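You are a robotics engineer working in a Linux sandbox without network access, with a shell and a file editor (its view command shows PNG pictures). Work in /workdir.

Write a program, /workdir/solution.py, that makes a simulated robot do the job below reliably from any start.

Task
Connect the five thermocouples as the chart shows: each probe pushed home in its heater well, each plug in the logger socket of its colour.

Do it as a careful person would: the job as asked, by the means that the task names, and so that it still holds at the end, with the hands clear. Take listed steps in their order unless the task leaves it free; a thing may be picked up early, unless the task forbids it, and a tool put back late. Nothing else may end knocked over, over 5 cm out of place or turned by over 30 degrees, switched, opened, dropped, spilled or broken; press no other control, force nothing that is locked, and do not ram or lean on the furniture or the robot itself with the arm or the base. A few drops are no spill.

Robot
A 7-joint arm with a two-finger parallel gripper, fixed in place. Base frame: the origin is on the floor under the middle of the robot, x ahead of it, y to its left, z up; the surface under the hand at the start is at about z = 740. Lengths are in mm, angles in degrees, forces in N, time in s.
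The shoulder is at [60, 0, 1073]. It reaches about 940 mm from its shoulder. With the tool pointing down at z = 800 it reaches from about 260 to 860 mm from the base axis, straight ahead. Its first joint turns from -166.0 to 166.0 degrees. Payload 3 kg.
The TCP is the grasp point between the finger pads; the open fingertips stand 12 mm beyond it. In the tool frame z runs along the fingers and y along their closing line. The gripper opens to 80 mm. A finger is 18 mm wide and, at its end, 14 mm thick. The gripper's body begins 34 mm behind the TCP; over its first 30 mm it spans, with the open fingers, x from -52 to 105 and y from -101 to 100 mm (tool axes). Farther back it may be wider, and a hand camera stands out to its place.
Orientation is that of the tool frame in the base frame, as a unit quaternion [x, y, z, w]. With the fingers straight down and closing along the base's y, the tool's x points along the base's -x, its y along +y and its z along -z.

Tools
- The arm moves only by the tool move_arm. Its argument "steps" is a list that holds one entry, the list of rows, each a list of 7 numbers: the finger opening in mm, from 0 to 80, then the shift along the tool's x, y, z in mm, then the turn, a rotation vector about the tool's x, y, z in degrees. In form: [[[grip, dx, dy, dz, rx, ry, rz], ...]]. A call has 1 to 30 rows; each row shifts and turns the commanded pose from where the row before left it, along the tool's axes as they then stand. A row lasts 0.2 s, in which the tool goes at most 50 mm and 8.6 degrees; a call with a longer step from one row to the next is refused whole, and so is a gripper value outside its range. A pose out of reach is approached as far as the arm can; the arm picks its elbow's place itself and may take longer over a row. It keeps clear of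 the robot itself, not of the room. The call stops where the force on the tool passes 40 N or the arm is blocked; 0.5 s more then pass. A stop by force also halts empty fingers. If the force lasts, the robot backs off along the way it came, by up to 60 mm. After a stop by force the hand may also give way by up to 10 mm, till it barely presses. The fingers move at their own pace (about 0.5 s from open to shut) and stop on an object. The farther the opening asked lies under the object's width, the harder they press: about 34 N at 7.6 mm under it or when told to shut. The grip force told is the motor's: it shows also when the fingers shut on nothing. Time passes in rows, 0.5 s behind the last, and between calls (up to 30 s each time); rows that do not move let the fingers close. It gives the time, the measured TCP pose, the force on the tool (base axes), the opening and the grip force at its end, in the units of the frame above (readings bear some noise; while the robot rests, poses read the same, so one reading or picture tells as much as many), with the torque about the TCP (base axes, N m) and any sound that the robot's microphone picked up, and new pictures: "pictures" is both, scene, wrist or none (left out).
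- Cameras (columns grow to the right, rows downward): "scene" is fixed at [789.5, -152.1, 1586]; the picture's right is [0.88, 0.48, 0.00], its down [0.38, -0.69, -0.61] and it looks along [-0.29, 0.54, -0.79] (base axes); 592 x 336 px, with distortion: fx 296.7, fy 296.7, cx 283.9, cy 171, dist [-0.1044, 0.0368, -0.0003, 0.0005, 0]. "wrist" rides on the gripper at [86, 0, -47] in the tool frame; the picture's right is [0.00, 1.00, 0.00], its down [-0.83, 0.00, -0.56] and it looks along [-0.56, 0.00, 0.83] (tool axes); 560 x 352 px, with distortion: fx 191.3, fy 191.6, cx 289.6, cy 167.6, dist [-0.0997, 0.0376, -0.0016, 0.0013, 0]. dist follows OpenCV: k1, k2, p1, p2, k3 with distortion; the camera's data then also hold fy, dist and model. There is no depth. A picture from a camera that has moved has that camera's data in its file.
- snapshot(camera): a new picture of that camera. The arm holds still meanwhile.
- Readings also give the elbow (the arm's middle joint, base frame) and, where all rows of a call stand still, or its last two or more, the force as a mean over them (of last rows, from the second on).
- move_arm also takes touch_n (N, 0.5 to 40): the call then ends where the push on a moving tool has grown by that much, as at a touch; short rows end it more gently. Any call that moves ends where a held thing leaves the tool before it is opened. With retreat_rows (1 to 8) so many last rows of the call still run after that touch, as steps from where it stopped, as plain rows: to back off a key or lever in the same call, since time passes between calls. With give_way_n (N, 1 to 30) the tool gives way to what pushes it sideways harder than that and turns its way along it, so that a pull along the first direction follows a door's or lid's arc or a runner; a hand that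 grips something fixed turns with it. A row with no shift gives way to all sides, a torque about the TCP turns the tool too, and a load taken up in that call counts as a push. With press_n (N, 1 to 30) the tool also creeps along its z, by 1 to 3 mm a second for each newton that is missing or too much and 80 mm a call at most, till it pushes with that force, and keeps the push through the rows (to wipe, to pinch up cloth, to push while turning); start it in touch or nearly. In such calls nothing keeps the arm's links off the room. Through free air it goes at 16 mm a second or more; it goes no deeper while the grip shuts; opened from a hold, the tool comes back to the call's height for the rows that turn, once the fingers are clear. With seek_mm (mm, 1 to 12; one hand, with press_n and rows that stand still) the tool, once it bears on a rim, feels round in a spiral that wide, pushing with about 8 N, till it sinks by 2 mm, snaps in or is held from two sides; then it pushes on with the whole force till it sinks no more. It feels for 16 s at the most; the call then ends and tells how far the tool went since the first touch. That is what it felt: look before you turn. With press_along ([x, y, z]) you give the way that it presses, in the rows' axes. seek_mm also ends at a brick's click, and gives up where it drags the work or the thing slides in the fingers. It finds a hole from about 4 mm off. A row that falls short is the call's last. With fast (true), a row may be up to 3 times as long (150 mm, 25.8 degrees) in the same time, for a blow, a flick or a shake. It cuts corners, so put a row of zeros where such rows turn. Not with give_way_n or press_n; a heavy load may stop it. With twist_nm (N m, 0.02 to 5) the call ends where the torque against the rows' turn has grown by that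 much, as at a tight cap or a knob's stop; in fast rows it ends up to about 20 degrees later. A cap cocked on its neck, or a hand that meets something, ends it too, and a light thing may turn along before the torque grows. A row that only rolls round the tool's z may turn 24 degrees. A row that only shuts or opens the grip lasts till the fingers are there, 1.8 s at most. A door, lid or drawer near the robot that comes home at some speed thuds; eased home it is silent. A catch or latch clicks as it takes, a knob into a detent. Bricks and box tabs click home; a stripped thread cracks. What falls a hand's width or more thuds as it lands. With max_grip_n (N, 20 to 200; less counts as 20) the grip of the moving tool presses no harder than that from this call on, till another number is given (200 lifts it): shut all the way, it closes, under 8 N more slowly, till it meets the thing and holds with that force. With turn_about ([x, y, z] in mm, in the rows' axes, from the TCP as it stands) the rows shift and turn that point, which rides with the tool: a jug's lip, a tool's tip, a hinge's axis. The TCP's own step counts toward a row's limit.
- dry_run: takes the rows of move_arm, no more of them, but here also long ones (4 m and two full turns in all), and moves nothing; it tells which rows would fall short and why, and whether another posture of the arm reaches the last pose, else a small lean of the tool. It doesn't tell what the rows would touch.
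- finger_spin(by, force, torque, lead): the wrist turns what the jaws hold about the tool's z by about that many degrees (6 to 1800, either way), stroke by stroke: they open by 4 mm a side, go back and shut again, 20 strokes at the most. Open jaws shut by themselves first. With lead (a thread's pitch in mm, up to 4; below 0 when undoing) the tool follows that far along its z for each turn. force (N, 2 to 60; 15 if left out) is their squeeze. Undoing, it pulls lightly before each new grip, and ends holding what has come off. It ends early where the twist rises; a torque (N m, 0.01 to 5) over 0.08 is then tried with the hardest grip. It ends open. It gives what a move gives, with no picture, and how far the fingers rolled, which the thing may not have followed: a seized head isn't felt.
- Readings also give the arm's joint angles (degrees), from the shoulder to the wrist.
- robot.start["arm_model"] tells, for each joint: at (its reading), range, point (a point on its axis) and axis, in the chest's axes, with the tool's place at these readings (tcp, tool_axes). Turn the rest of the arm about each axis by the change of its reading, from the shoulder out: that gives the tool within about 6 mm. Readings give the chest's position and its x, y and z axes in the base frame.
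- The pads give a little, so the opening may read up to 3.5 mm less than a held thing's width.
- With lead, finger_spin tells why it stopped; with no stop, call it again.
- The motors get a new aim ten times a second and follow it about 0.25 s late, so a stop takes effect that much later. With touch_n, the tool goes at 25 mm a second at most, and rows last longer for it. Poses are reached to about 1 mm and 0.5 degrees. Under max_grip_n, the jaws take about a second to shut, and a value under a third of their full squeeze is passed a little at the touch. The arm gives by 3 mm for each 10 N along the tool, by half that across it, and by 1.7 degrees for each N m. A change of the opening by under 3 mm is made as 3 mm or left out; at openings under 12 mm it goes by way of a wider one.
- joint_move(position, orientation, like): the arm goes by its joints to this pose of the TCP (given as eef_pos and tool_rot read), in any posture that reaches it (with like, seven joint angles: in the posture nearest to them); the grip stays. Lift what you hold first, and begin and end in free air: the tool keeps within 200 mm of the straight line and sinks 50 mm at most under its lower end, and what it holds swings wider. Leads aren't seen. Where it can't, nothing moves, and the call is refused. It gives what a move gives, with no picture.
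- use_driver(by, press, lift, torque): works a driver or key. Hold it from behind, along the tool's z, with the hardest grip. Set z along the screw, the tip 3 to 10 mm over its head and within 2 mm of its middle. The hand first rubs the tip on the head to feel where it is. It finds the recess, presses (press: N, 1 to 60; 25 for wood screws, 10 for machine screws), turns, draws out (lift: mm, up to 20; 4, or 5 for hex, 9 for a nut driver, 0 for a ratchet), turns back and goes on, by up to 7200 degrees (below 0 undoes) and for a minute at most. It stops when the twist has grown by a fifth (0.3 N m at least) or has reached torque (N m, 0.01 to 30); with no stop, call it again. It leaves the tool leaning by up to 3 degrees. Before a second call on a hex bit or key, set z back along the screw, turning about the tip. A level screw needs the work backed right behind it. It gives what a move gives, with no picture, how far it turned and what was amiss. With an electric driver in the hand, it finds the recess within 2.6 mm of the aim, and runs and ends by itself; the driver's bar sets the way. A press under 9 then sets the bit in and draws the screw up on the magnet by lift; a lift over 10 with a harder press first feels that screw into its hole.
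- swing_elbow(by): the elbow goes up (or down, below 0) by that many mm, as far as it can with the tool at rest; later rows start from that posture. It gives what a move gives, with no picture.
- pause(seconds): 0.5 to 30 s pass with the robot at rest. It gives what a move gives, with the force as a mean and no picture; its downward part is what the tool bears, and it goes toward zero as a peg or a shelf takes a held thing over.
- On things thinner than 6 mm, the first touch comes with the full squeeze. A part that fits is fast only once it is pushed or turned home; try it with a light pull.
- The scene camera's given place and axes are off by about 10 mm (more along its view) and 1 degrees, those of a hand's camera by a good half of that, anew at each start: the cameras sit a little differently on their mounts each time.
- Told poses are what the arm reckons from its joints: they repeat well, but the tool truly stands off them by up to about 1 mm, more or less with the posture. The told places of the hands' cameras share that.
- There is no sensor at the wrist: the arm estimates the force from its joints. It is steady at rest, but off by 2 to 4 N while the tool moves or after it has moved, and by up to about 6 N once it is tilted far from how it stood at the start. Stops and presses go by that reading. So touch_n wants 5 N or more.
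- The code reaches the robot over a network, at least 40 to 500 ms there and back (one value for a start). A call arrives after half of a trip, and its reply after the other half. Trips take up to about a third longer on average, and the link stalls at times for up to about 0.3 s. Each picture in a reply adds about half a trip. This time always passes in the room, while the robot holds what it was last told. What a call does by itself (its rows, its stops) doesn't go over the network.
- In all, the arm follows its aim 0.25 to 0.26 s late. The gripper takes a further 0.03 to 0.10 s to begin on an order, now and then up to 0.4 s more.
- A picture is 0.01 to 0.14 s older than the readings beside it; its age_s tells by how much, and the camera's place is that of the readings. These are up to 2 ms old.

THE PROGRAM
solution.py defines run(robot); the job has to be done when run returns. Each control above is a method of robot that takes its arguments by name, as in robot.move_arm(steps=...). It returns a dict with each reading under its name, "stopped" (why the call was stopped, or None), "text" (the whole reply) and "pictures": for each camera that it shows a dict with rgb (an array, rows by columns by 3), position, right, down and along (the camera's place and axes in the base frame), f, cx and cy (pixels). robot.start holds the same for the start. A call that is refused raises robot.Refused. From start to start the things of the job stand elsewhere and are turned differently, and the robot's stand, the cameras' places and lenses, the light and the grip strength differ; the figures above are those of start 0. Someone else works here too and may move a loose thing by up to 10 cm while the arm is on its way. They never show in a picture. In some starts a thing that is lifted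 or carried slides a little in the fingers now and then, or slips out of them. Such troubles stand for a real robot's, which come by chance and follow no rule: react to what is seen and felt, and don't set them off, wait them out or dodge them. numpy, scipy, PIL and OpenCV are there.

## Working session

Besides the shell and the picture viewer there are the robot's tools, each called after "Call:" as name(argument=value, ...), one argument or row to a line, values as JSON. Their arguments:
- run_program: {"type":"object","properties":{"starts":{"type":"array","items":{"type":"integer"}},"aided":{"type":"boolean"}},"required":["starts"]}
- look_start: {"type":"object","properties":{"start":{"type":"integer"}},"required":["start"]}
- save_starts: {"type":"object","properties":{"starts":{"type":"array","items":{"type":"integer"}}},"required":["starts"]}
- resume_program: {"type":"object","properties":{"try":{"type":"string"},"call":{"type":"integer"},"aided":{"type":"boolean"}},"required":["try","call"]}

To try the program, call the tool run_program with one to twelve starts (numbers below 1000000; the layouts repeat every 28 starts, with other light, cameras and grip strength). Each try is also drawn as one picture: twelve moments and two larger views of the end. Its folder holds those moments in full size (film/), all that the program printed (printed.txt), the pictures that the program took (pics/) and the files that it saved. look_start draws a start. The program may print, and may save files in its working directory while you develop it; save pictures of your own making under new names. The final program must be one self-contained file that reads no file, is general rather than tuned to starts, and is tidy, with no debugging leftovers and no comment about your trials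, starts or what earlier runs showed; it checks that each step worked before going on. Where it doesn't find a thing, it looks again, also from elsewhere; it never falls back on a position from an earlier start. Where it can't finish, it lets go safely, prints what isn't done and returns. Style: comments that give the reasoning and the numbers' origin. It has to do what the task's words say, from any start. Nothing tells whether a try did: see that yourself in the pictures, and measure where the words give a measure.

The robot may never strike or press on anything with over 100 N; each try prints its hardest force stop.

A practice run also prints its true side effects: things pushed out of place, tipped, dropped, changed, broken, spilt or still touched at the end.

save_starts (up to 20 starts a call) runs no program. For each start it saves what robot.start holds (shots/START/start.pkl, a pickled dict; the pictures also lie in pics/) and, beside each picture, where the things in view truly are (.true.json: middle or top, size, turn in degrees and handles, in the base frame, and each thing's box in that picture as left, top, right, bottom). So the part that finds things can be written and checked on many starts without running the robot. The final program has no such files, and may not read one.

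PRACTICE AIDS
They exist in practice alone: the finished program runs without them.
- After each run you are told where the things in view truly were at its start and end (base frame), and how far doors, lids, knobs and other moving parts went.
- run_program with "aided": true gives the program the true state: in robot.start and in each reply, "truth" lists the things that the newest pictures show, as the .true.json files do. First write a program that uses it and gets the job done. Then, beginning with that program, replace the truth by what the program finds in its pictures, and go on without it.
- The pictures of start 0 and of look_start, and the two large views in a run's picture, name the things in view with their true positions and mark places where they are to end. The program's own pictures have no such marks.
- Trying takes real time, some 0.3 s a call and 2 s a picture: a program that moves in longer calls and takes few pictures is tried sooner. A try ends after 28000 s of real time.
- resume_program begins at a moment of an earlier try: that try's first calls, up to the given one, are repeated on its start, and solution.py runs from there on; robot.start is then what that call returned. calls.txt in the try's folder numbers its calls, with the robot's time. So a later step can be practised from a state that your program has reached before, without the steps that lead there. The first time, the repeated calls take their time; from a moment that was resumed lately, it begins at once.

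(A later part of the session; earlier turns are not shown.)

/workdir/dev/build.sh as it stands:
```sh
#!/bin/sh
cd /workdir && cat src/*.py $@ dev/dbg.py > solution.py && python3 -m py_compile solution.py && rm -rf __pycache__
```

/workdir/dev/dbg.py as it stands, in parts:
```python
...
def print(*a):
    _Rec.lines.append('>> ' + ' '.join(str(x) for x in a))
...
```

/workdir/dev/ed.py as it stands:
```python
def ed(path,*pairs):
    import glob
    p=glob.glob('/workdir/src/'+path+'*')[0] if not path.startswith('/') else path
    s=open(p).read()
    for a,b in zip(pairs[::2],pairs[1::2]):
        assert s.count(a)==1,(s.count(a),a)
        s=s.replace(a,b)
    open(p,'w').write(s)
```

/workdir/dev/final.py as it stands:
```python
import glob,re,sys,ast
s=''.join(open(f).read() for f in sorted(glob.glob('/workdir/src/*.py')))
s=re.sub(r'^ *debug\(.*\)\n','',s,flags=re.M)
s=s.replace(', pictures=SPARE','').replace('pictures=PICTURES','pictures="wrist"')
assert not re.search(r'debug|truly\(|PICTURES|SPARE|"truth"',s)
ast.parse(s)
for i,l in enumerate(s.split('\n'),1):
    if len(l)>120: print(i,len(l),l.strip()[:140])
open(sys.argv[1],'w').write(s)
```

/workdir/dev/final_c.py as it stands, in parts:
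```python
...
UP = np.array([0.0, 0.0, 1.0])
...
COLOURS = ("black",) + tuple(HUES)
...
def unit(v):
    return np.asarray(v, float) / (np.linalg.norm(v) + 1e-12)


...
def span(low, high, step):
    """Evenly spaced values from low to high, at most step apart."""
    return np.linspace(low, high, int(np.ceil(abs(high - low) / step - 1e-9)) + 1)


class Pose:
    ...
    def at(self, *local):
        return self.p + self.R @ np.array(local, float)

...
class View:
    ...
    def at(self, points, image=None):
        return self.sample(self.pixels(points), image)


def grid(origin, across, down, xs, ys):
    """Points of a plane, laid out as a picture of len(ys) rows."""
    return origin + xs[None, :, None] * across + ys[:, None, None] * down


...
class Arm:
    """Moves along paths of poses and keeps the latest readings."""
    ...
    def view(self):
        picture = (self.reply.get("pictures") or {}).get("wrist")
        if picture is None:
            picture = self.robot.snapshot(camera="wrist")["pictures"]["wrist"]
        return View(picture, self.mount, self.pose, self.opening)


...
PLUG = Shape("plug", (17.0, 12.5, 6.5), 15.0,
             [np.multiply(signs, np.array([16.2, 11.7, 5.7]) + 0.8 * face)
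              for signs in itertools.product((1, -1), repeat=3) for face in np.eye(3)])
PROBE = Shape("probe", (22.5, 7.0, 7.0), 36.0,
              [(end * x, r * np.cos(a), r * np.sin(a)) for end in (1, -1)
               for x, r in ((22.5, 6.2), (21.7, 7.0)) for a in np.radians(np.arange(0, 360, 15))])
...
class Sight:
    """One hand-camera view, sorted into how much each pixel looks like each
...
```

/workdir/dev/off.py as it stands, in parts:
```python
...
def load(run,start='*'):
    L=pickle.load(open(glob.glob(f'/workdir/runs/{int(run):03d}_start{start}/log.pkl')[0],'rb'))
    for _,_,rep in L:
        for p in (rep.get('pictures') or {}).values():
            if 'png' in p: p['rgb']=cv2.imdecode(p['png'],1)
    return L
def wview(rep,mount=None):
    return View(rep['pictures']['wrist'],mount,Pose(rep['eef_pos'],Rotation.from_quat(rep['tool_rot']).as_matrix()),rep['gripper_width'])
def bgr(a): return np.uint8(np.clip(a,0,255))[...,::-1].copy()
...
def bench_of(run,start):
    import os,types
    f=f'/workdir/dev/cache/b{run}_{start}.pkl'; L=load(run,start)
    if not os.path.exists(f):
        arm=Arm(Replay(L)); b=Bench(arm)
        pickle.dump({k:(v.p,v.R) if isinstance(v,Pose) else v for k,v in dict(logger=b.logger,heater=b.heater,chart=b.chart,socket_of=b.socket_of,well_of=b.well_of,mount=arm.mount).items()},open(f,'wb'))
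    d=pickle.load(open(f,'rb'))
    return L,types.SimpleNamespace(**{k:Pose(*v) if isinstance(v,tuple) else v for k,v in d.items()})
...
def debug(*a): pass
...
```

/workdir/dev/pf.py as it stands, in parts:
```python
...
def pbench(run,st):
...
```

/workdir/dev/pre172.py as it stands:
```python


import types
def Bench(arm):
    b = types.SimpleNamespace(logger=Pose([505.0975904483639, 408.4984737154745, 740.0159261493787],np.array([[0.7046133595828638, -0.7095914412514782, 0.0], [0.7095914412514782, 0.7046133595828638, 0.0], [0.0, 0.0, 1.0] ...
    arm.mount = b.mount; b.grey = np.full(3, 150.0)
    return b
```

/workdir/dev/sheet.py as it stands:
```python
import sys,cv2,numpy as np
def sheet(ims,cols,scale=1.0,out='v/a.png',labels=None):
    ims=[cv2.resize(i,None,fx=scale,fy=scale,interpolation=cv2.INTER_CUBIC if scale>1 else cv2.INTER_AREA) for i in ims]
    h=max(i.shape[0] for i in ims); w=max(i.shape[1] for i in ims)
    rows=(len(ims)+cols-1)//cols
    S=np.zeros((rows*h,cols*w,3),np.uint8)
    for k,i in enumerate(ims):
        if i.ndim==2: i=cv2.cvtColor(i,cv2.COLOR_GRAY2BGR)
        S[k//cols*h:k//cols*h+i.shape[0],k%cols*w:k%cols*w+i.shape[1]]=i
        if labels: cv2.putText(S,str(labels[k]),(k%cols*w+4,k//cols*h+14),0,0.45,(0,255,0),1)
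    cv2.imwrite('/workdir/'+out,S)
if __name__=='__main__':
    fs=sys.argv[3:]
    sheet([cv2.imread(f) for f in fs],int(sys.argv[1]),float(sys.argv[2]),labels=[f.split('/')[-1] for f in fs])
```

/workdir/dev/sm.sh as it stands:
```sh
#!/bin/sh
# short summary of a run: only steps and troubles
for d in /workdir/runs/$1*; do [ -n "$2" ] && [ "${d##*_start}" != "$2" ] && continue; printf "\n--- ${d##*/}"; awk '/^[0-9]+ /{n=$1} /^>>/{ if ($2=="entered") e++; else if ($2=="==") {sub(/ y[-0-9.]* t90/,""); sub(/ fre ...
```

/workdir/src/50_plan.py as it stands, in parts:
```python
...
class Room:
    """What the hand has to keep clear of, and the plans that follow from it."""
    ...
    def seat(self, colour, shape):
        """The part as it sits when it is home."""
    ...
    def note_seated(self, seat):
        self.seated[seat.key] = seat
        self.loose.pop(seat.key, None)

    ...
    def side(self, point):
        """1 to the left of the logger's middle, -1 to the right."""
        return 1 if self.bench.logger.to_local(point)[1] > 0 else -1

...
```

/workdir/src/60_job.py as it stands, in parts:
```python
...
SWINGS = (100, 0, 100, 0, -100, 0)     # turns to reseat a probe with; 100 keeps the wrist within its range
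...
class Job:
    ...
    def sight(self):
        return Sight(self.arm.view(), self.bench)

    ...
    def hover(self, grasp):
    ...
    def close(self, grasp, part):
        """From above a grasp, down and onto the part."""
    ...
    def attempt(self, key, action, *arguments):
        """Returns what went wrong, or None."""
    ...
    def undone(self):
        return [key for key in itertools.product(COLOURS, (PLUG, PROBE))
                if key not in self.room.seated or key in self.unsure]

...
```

View /workdir/v/a.png

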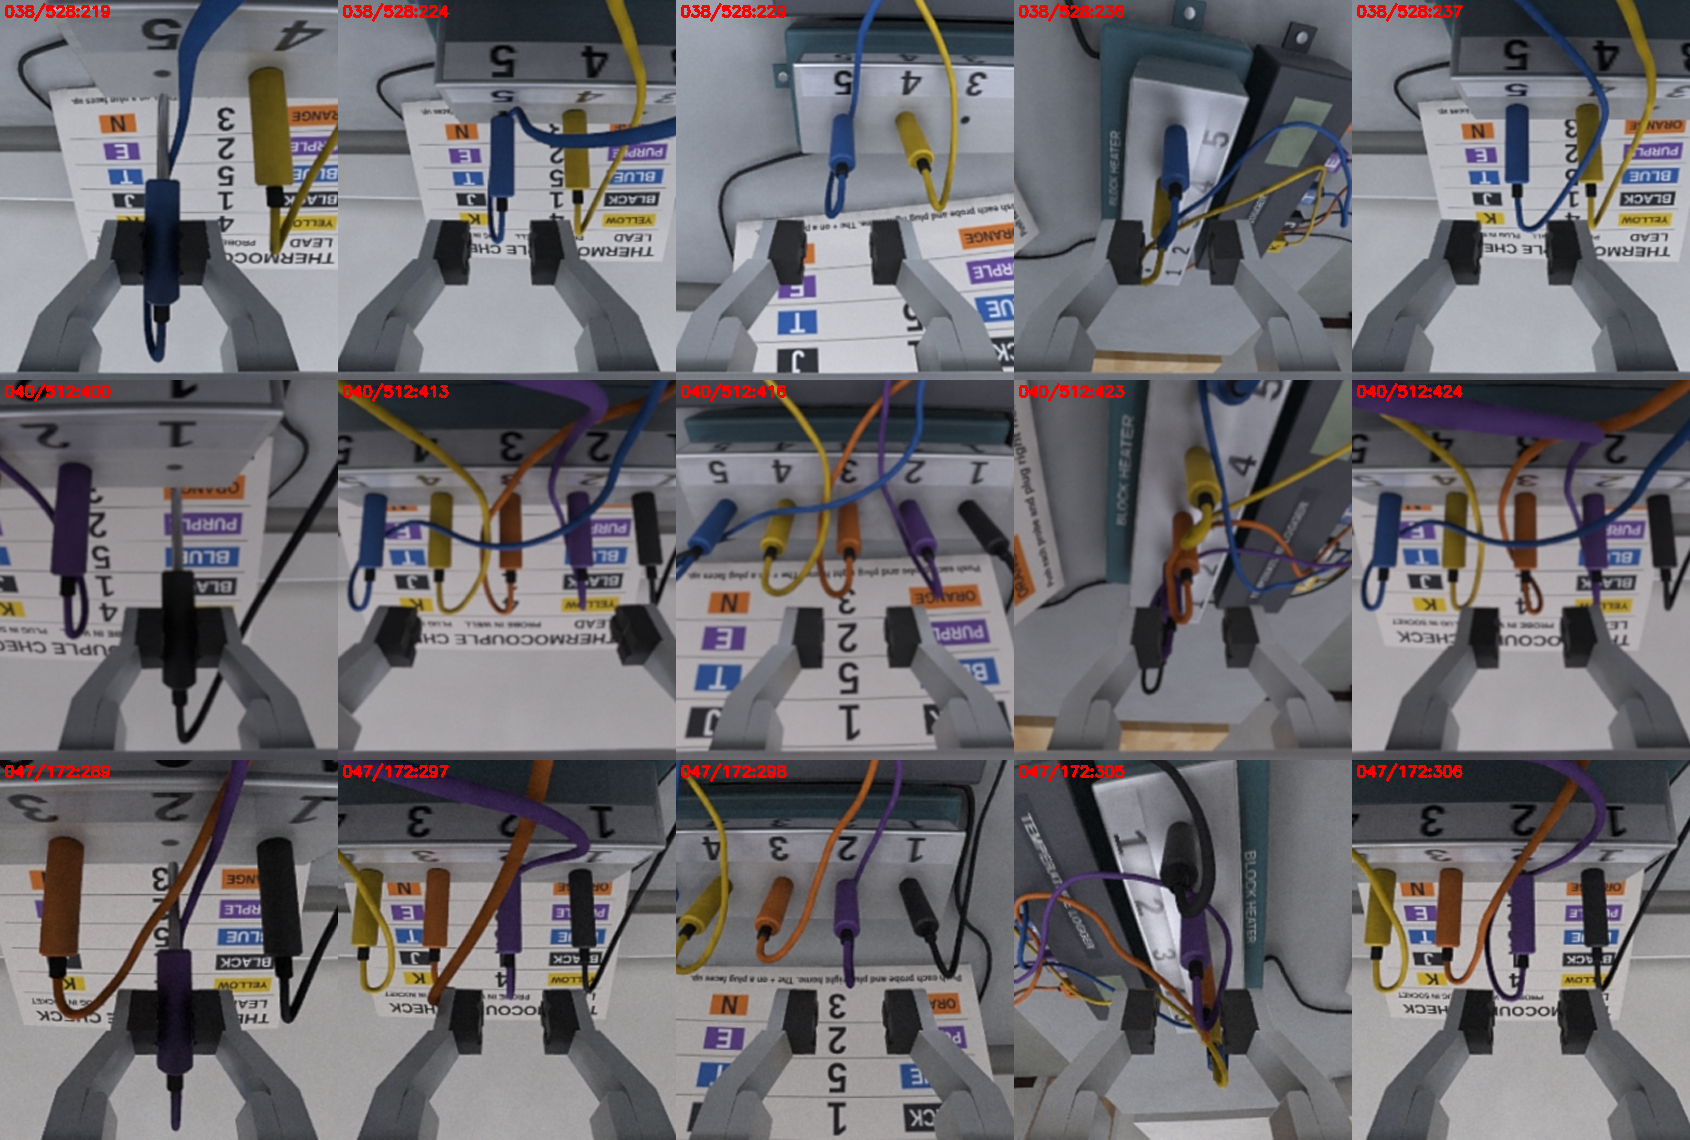

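```bash
cd /workdir/dev; python3 - <<'E'
from ed import ed
ed('40','''    def probe_out(self, seat):
        """How far a probe stands out of its well, by its handle seen from the
        side; None if it is not there. Its colour is sampled on the spot, as it
        may be in the hand's shadow."""
        pose, (length, radius, _) = seat.pose, PROBE.half
        xs, ys = span(-13, 13, 0.25), span(-length - PROBE.nose - 9, length + 13, 0.25)
        across = unit(np.cross(pose.x, pose.p - self.view.pose.p))
        rgb = self.view.at(grid(pose.p, across, pose.x, xs, ys), self.rgb)
        own = np.median(rgb[abs(ys + 8) < 12][:, abs(xs) < 4], (0, 1))
        unlike = np.clip(np.linalg.norm(np.log((rgb + 0.17) / (own + 0.17)), axis=-1), 0, 1)
''','''    def about_probe(self, seat, xs, ys):
        """A seated probe's colour, sampled on the spot as it may be in the hand's
        shadow, and how unlike it the places are that lie xs to its left and ys
        below its middle."""
        left = unit(np.cross(UP, seat.pose.p - self.view.pose.p))
        rgb = self.view.at(grid(seat.pose.p, left, -UP, xs, ys), self.rgb)
        own = np.median(rgb[abs(ys + 8) < 12][:, abs(xs) < 4], (0, 1))
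        return own, np.clip(np.linalg.norm(np.log((rgb + 0.17) / (own + 0.17)), axis=-1), 0, 1)

    def cable_side(self, seat):
        """1 if a probe's cable comes round its foot on the left, -1 if on the right."""
        xs, ys = span(-18, 18, 0.5), span(-20, PROBE.half[0] + 12, 0.5)
        alike = 1 - self.about_probe(seat, xs, ys)[1][ys > 8]
        debug("side", [round(float((alike[:, s * xs > 3] ** 2).sum())) for s in (1, -1)])
        return 1 if (alike ** 2 @ np.sign(xs) * 1).sum() > 0 else -1

    def probe_out(self, seat):
        """How far a probe stands out of its well, by its handle seen from the
        side; None if it is not there."""
        length, radius, _ = PROBE.half
        xs, ys = span(-13, 13, 0.25), span(-length - PROBE.nose - 9, length + 13, 0.25)
        own, unlike = self.about_probe(seat, xs, ys)
''')
E
cat off.py | head -50
```

```text
import sys,pickle,glob,json,time
sys.path.insert(0,'/workdir/dev')
from sheet import sheet
for _f in sorted(glob.glob('/workdir/src/*.py')): exec(compile(open(_f).read(),_f,'exec'))
def load(run,start='*'):
    L=pickle.load(open(glob.glob(f'/workdir/runs/{int(run):03d}_start{start}/log.pkl')[0],'rb'))
    for _,_,rep in L:
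        for p in (rep.get('pictures') or {}).values():
            if 'png' in p: p['rgb']=cv2.imdecode(p['png'],1)
    return L
def wview(rep,mount=None):
    return View(rep['pictures']['wrist'],mount,Pose(rep['eef_pos'],Rotation.from_quat(rep['tool_rot']).as_matrix()),rep['gripper_width'])
def bgr(a): return np.uint8(np.clip(a,0,255))[...,::-1].copy()
class Replay:
    """Feeds logged replies back, to rebuild Arm and Bench offline."""
    class Refused(Exception): pass
    def __init__(s,L): s.L=L; s.start=L[0][2]; s.i=0
    def __getattr__(s,name):
        def call(**kw):
            s.i+=1; assert s.L[s.i][0]==name,(s.i,name,s.L[s.i][0]); return s.L[s.i][2]
        return call
def bench_of(run,start):
    import os,types
    f=f'/workdir/dev/cache/b{run}_{start}.pkl'; L=load(run,start)
    if not os.path.exists(f):
        arm=Arm(Replay(L)); b=Bench(arm)
        pickle.dump({k:(v.p,v.R) if isinstance(v,Pose) else v for k,v in dict(logger=b.logger,heater=b.heater,chart=b.chart,socket_of=b.socket_of,well_of=b.well_of,mount=arm.mount).items()},open(f,'wb'))
    d=pickle.load(open(f,'rb'))
    return L,types.SimpleNamespace(**{k:Pose(*v) if isinstance(v,tuple) else v for k,v in d.items()})
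BGR=dict(black=(0,255,0),yellow=(0,255,255),orange=(0,128,255),blue=(255,128,0),purple=(255,0,200))
def paint(s):
    im=np.zeros(s.rgb.shape)
    for c,e in s.looks.items(): im+=np.nan_to_num(e)[...,None]*BGR[c]
    im+=np.isnan(s.looks['black'])[...,None]*40+np.isnan(s.looks['blue'])[...,None]*40
    return np.uint8(np.clip(im,0,255))
def draw(s,parts=(),cables=(),k=2):
    im=cv2.resize(bgr(s.view.rgb),None,fx=k,fy=k,interpolation=cv2.INTER_CUBIC)
    P=lambda q:np.int32(np.round(((np.clip(q,-999,1999)+.5)*k-.5)*8))
    for p in parts:
        if p is None: continue
        cv2.polylines(im,[P(s.outline(p.shape,p.pose)[1])],True,(0,255,0),1,cv2.LINE_AA,3)
        cv2.polylines(im,[P(s.view.pixels(p.pose.to_world([[p.shape.half[0],0,0],[p.shape.half[0]+p.shape.nose,0,0]])))],False,(0,0,255),1,cv2.LINE_AA,3)
    for c in cables:
        for q in P(s.view.pixels(c)): cv2.circle(im,tuple(map(int,q)),8,(255,255,255),-1,cv2.LINE_AA,3)
    return im
def debug(*a): pass
def truly(*a): return ''
PICTURES=SPARE='wrist'
def pose_of(r): return Pose(r['eef_pos'],Rotation.from_quat(r['tool_rot']).as_matrix())
def state(run,start,call,n=3):
```

```bash
cd /workdir/dev; rm -f ../v/a.png; python3 - <<'E'
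from pf import *
import off
off.debug=print
ims=[]
def test(L,b,i,col,tag):
    b.grey=getattr(b,'grey',np.full(3,150.))
    s=Sight(wview(L[i][2],b.mount),b); seat=Room(b).seat(col,PROBE)
    xs, ys = span(-20, 20, 0.25), span(-30, PROBE.half[0] + 25, 0.25)
    own,u=s.about_probe(seat,xs,ys)
    left=unit(np.cross(UP,seat.pose.p-s.view.pose.p))
    rgb=s.view.at(grid(seat.pose.p,left,-UP,xs,ys))
    print(tag,i,end=' '); print(s.cable_side(seat), s.probe_out(seat))
    im=np.hstack([bgr(rgb),np.uint8(255*(1-u))[...,None].repeat(3,2)]); cv2.putText(im,f'{tag}:{i}',(4,16),0,.5,(0,0,255),2); ims.append(im)
L=load(47,172); b=pbench(42,172)
for i in (297,298,306,307,321,322,330,331): test(L,b,i,'purple','172')
del L
L,b=bench_of(38,528)
for i in (224,229): test(L,b,i,'blue','528')
while len(ims)%5: ims.append(ims[0]*0)
cv2.imwrite('/workdir/v/a.png',np.vstack([np.hstack(ims[i:i+5]) for i in range(0,len(ims),5)]))
E
```

```text
172 297 side [245, 20]
1 2.75
172 298 side [312, 199]
1 1.5
172 306 side [202, 167]
1 3.25
172 307 side [435, 201]
1 3.5
172 321 side [228, 166]
1 4.5
172 322 side [369, 153]
1 4.75
172 330 side [198, 207]
-1 3.5
172 331 side [339, 212]
1 6.0
528 224 side [302, 110]
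1 4.0
528 229 side [221, 197]
1 2.75
```

View /workdir/v/a.png

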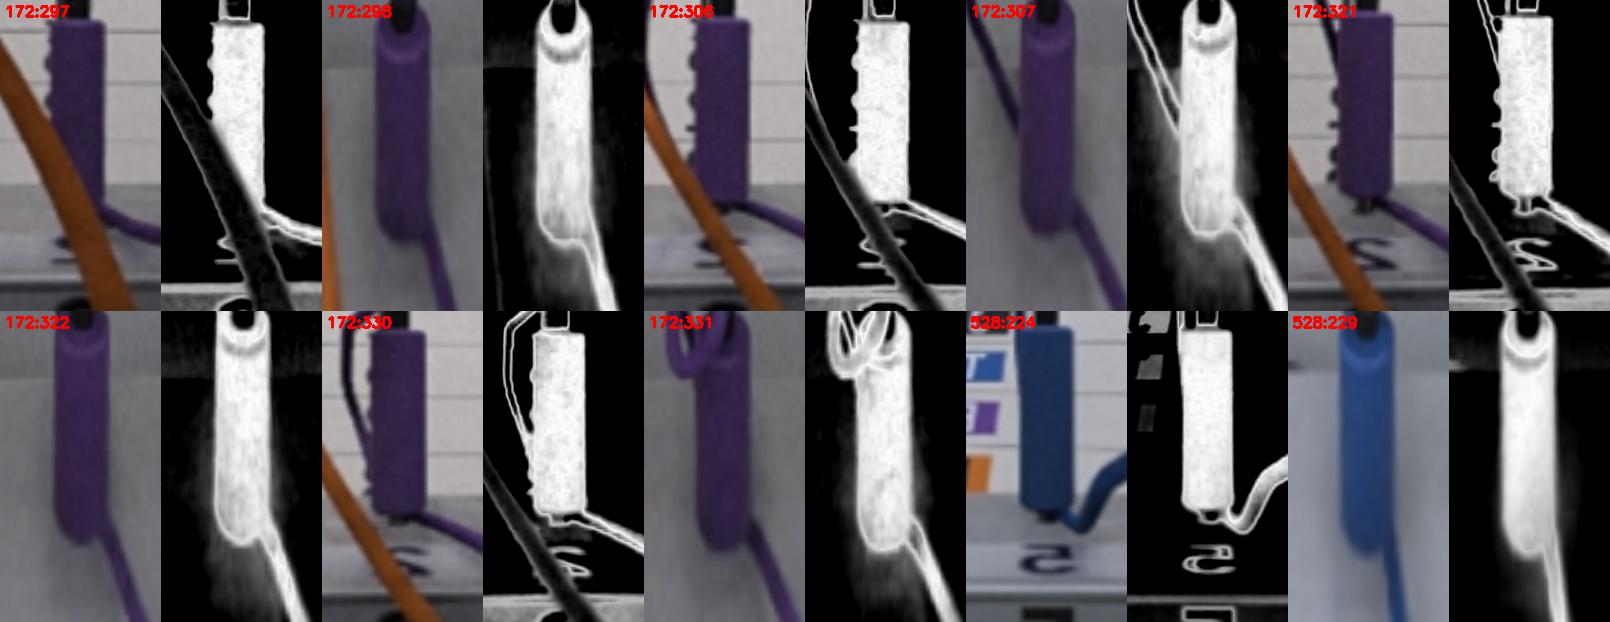

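```bash
cd /workdir/dev; python3 - <<'E'
from ed import ed
ed('40','''        """1 if a probe's cable comes round its foot on the left, -1 if on the right."""
        xs, ys = span(-18, 18, 0.5), span(-20, PROBE.half[0] + 12, 0.5)
        alike = 1 - self.about_probe(seat, xs, ys)[1][ys > 8]
        debug("side", [round(float((alike[:, s * xs > 3] ** 2).sum())) for s in (1, -1)])
        return 1 if (alike ** 2 @ np.sign(xs) * 1).sum() > 0 else -1
''','''        """1 if a probe's cable comes round its foot on the left, -1 if on the right.
        Seen from above and in front, the foot ends 30 mm below the middle."""
        xs, ys = span(-18, 18, 0.5), span(-20, 38, 0.5)
        alike = 1 - self.about_probe(seat, xs, ys)[1][ys > 30]
        debug("side", [round(float((alike[:, s * xs > 0] ** 2).sum())) for s in (1, -1)])
        return 1 if (alike ** 2 @ np.sign(xs)).sum() > 0 else -1
''')
ed('60','''        # A probe's cable curls round behind it, away from the side that it came from.
        self.swings[seat.key] = [self.room.side(part.pose.p) * swing for swing in SWINGS]
''','''        self.swings.pop(seat.key, None)
''','''        self.hover(grasp)
        self.close(grasp, part)
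''','''        self.hover(grasp)
        if not plug:
            # The cable leaves the probe backward; turning toward the side where it comes round unwinds it.
            swing *= self.sight().cable_side(seat)
        self.close(grasp, part)
''','''SWINGS = (100, 0, 100, 0, -100, 0) ''','''SWINGS = (100, 100, 0, -100, 0, 0) ''')
E
python3 - <<'E'
from pf import *
import off
off.debug=print
def test(L,b,i,col,tag):
    b.grey=getattr(b,'grey',np.full(3,150.))
    s=Sight(wview(L[i][2],b.mount),b); print(tag,i,end=' '); s.cable_side(Room(b).seat(col,PROBE))
L=load(47,172); b=pbench(42,172)
for i in (298,307,322,331): test(L,b,i,'purple','172')
del L
L,b=bench_of(38,528)
for i in (229,): test(L,b,i,'blue','528')
E
grep -n "SWINGS =" ../src/60_job.py; sed -n 1,3p ../runs/047_start172/calls.txt; wc -l ../runs/047_start172/calls.txt; grep -n '^2[89][0-9] ' ../runs/047_start172/calls.txt | sed -n 8,20p;  grep '^5[23][0-9] ' ../runs/047_start172/calls.txt | head -14
```

```text
172 298 side [127, 19]
172 307 side [148, 16]
172 322 side [133, 10]
172 331 side [134, 12]
528 229 side [86, 10]
7:SWINGS = (100, 100, 0, -100, 0, 0)     # turns to reseat a probe with; 100 keeps the wrist within its range
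1 8.4 s dry_run
2 10.7 s move_arm
3 12.1 s dry_run
838 ../runs/047_start172/calls.txt
287:287 906.8 s move_arm
288:288 909.3 s move_arm
289:289 910.3 s move_arm
290:290 911.2 s move_arm
291:291 914.9 s move_arm
292:292 917.3 s move_arm
293:293 918.8 s move_arm
294:294 919.8 s move_arm
295:295 922.3 s move_arm
296:296 923.4 s move_arm
297:297 924.5 s move_arm
298:298 928.0 s move_arm
299:299 930.5 s move_arm
520 1471.6 s move_arm
521 1478.8 s move_arm
522 1485.1 s move_arm
523 1486.3 s move_arm
524 1490.8 s move_arm
525 1495.7 s move_arm
526 1498.5 s move_arm
527 1501.4 s move_arm
528 1503.7 s move_arm
529 1505.8 s move_arm
530 1507.4 s move_arm
531 1510.6 s move_arm
532 1513.0 s move_arm
533 1515.3 s move_arm
```

```bash
cd /workdir/dev; python3 - <<'E'
from ed import ed
ed('60','''SWINGS = (100, 100, 0, -100, 0, 0) ''','''SWINGS = (100, 0, 100, 0, -100, 0) ''')
E
cp pre172.py pre.py; cat >> pre.py <<'E'
def run(robot):
    job = Job(Arm(robot)); room = job.room
    for k in itertools.product(COLOURS, (PLUG, PROBE)): room.note_seated(room.seat(*k))
    seat = room.seat("purple", PROBE)
    job.attempt(seat.key, job.settle, seat)
    print([k[0]+k[1].name for k in job.undone()])
E
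sh build.sh dev/pre.py
```

```text
(no output)
```

Call:
resume_program(
  try="047_start172",
  call=530,
  aided=true,
)

```text
start 172: the program ran to its end; ended at 1536 s after 4 calls; force stops 0; side effects: none; picture: runs/048_start172/film.png
truly, at the start (base frame, mm): yellow thermocouple lead middle [834.0, 134.0, 742.0]; thermocouple plug middle [828.0, 270.0, 746.0], turned -7.0 degrees; thermocouple probe middle [872.0, 270.0, 747.0], turned -7.0 degrees; black thermocouple lead middle [364.0, 590.0, 742.0]; thermocouple plug middle [483.0, 656.0, 746.0], turned -52.0 degrees; thermocouple probe middle [460.0, 694.0, 747.0], turned -52.0 degrees; blue thermocouple lead middle [183.0, 630.0, 743.0]; thermocouple plug middle [282.0, 723.0, 746.0], turned -41.0 degrees; thermocouple probe middle [251.0, 755.0, 747.0], turned -37.0 degrees; purple thermocouple lead middle [522.0, 159.0, 740.0]; thermocouple plug middle [624.0, 249.0, 746.0], turned -58.0 degrees; thermocouple probe middle [652.0, 215.0, 747.0], turned -58.0 degrees; orange thermocouple lead middle [211.0, 583.0, 743.0]; thermocouple plug middle [336.0, 644.0, 746.0], turned -57.0 degrees; thermocouple probe middle [311.0, 677.0, 747.0], turned -53.0 degrees
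truly, at the end (base frame, mm): yellow thermocouple lead middle [534.0, 418.0, 817.0]; thermocouple plug middle [432.0, 465.0, 776.0], turned -44.0 degrees; thermocouple probe middle [633.0, 475.0, 837.0], turned 138.0 degrees; black thermocouple lead middle [461.0, 557.0, 751.0]; thermocouple plug middle [465.0, 433.0, 776.0], turned -45.0 degrees; thermocouple probe middle [600.0, 648.0, 747.0], turned -150.0 degrees; blue thermocouple lead middle [358.0, 458.0, 757.0]; thermocouple plug middle [497.0, 400.0, 776.0], turned -47.0 degrees; purple thermocouple lead middle [452.0, 249.0, 746.0]; thermocouple plug middle [531.0, 366.0, 776.0], turned -45.0 degrees; thermocouple probe middle [603.0, 257.0, 747.0], turned -84.0 degrees; orange thermocouple lead middle [390.0, 382.0, 753.0]; thermocouple plug middle [564.0, 333.0, 776.0], turned -45.0 degrees; thermocouple probe middle [231.0, 522.0, 748.0], turned 62.0 degrees; wiring chart middle [791.0, 707.0, 873.0], turned -43.0 degrees
>> ['purpleprobe'] real 6
```

```bash
cd /workdir/dev; sh sm.sh 048
```

```text
--- 048_start172 out None out None out None | 2 purple probe: it is not in its seat | 4 ['purpleprobe']
```

```bash
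cd /workdir/dev; cp -r ../src src_r049; sh build.sh; python3 final.py /tmp/f.py
```

```text
(no output)
```

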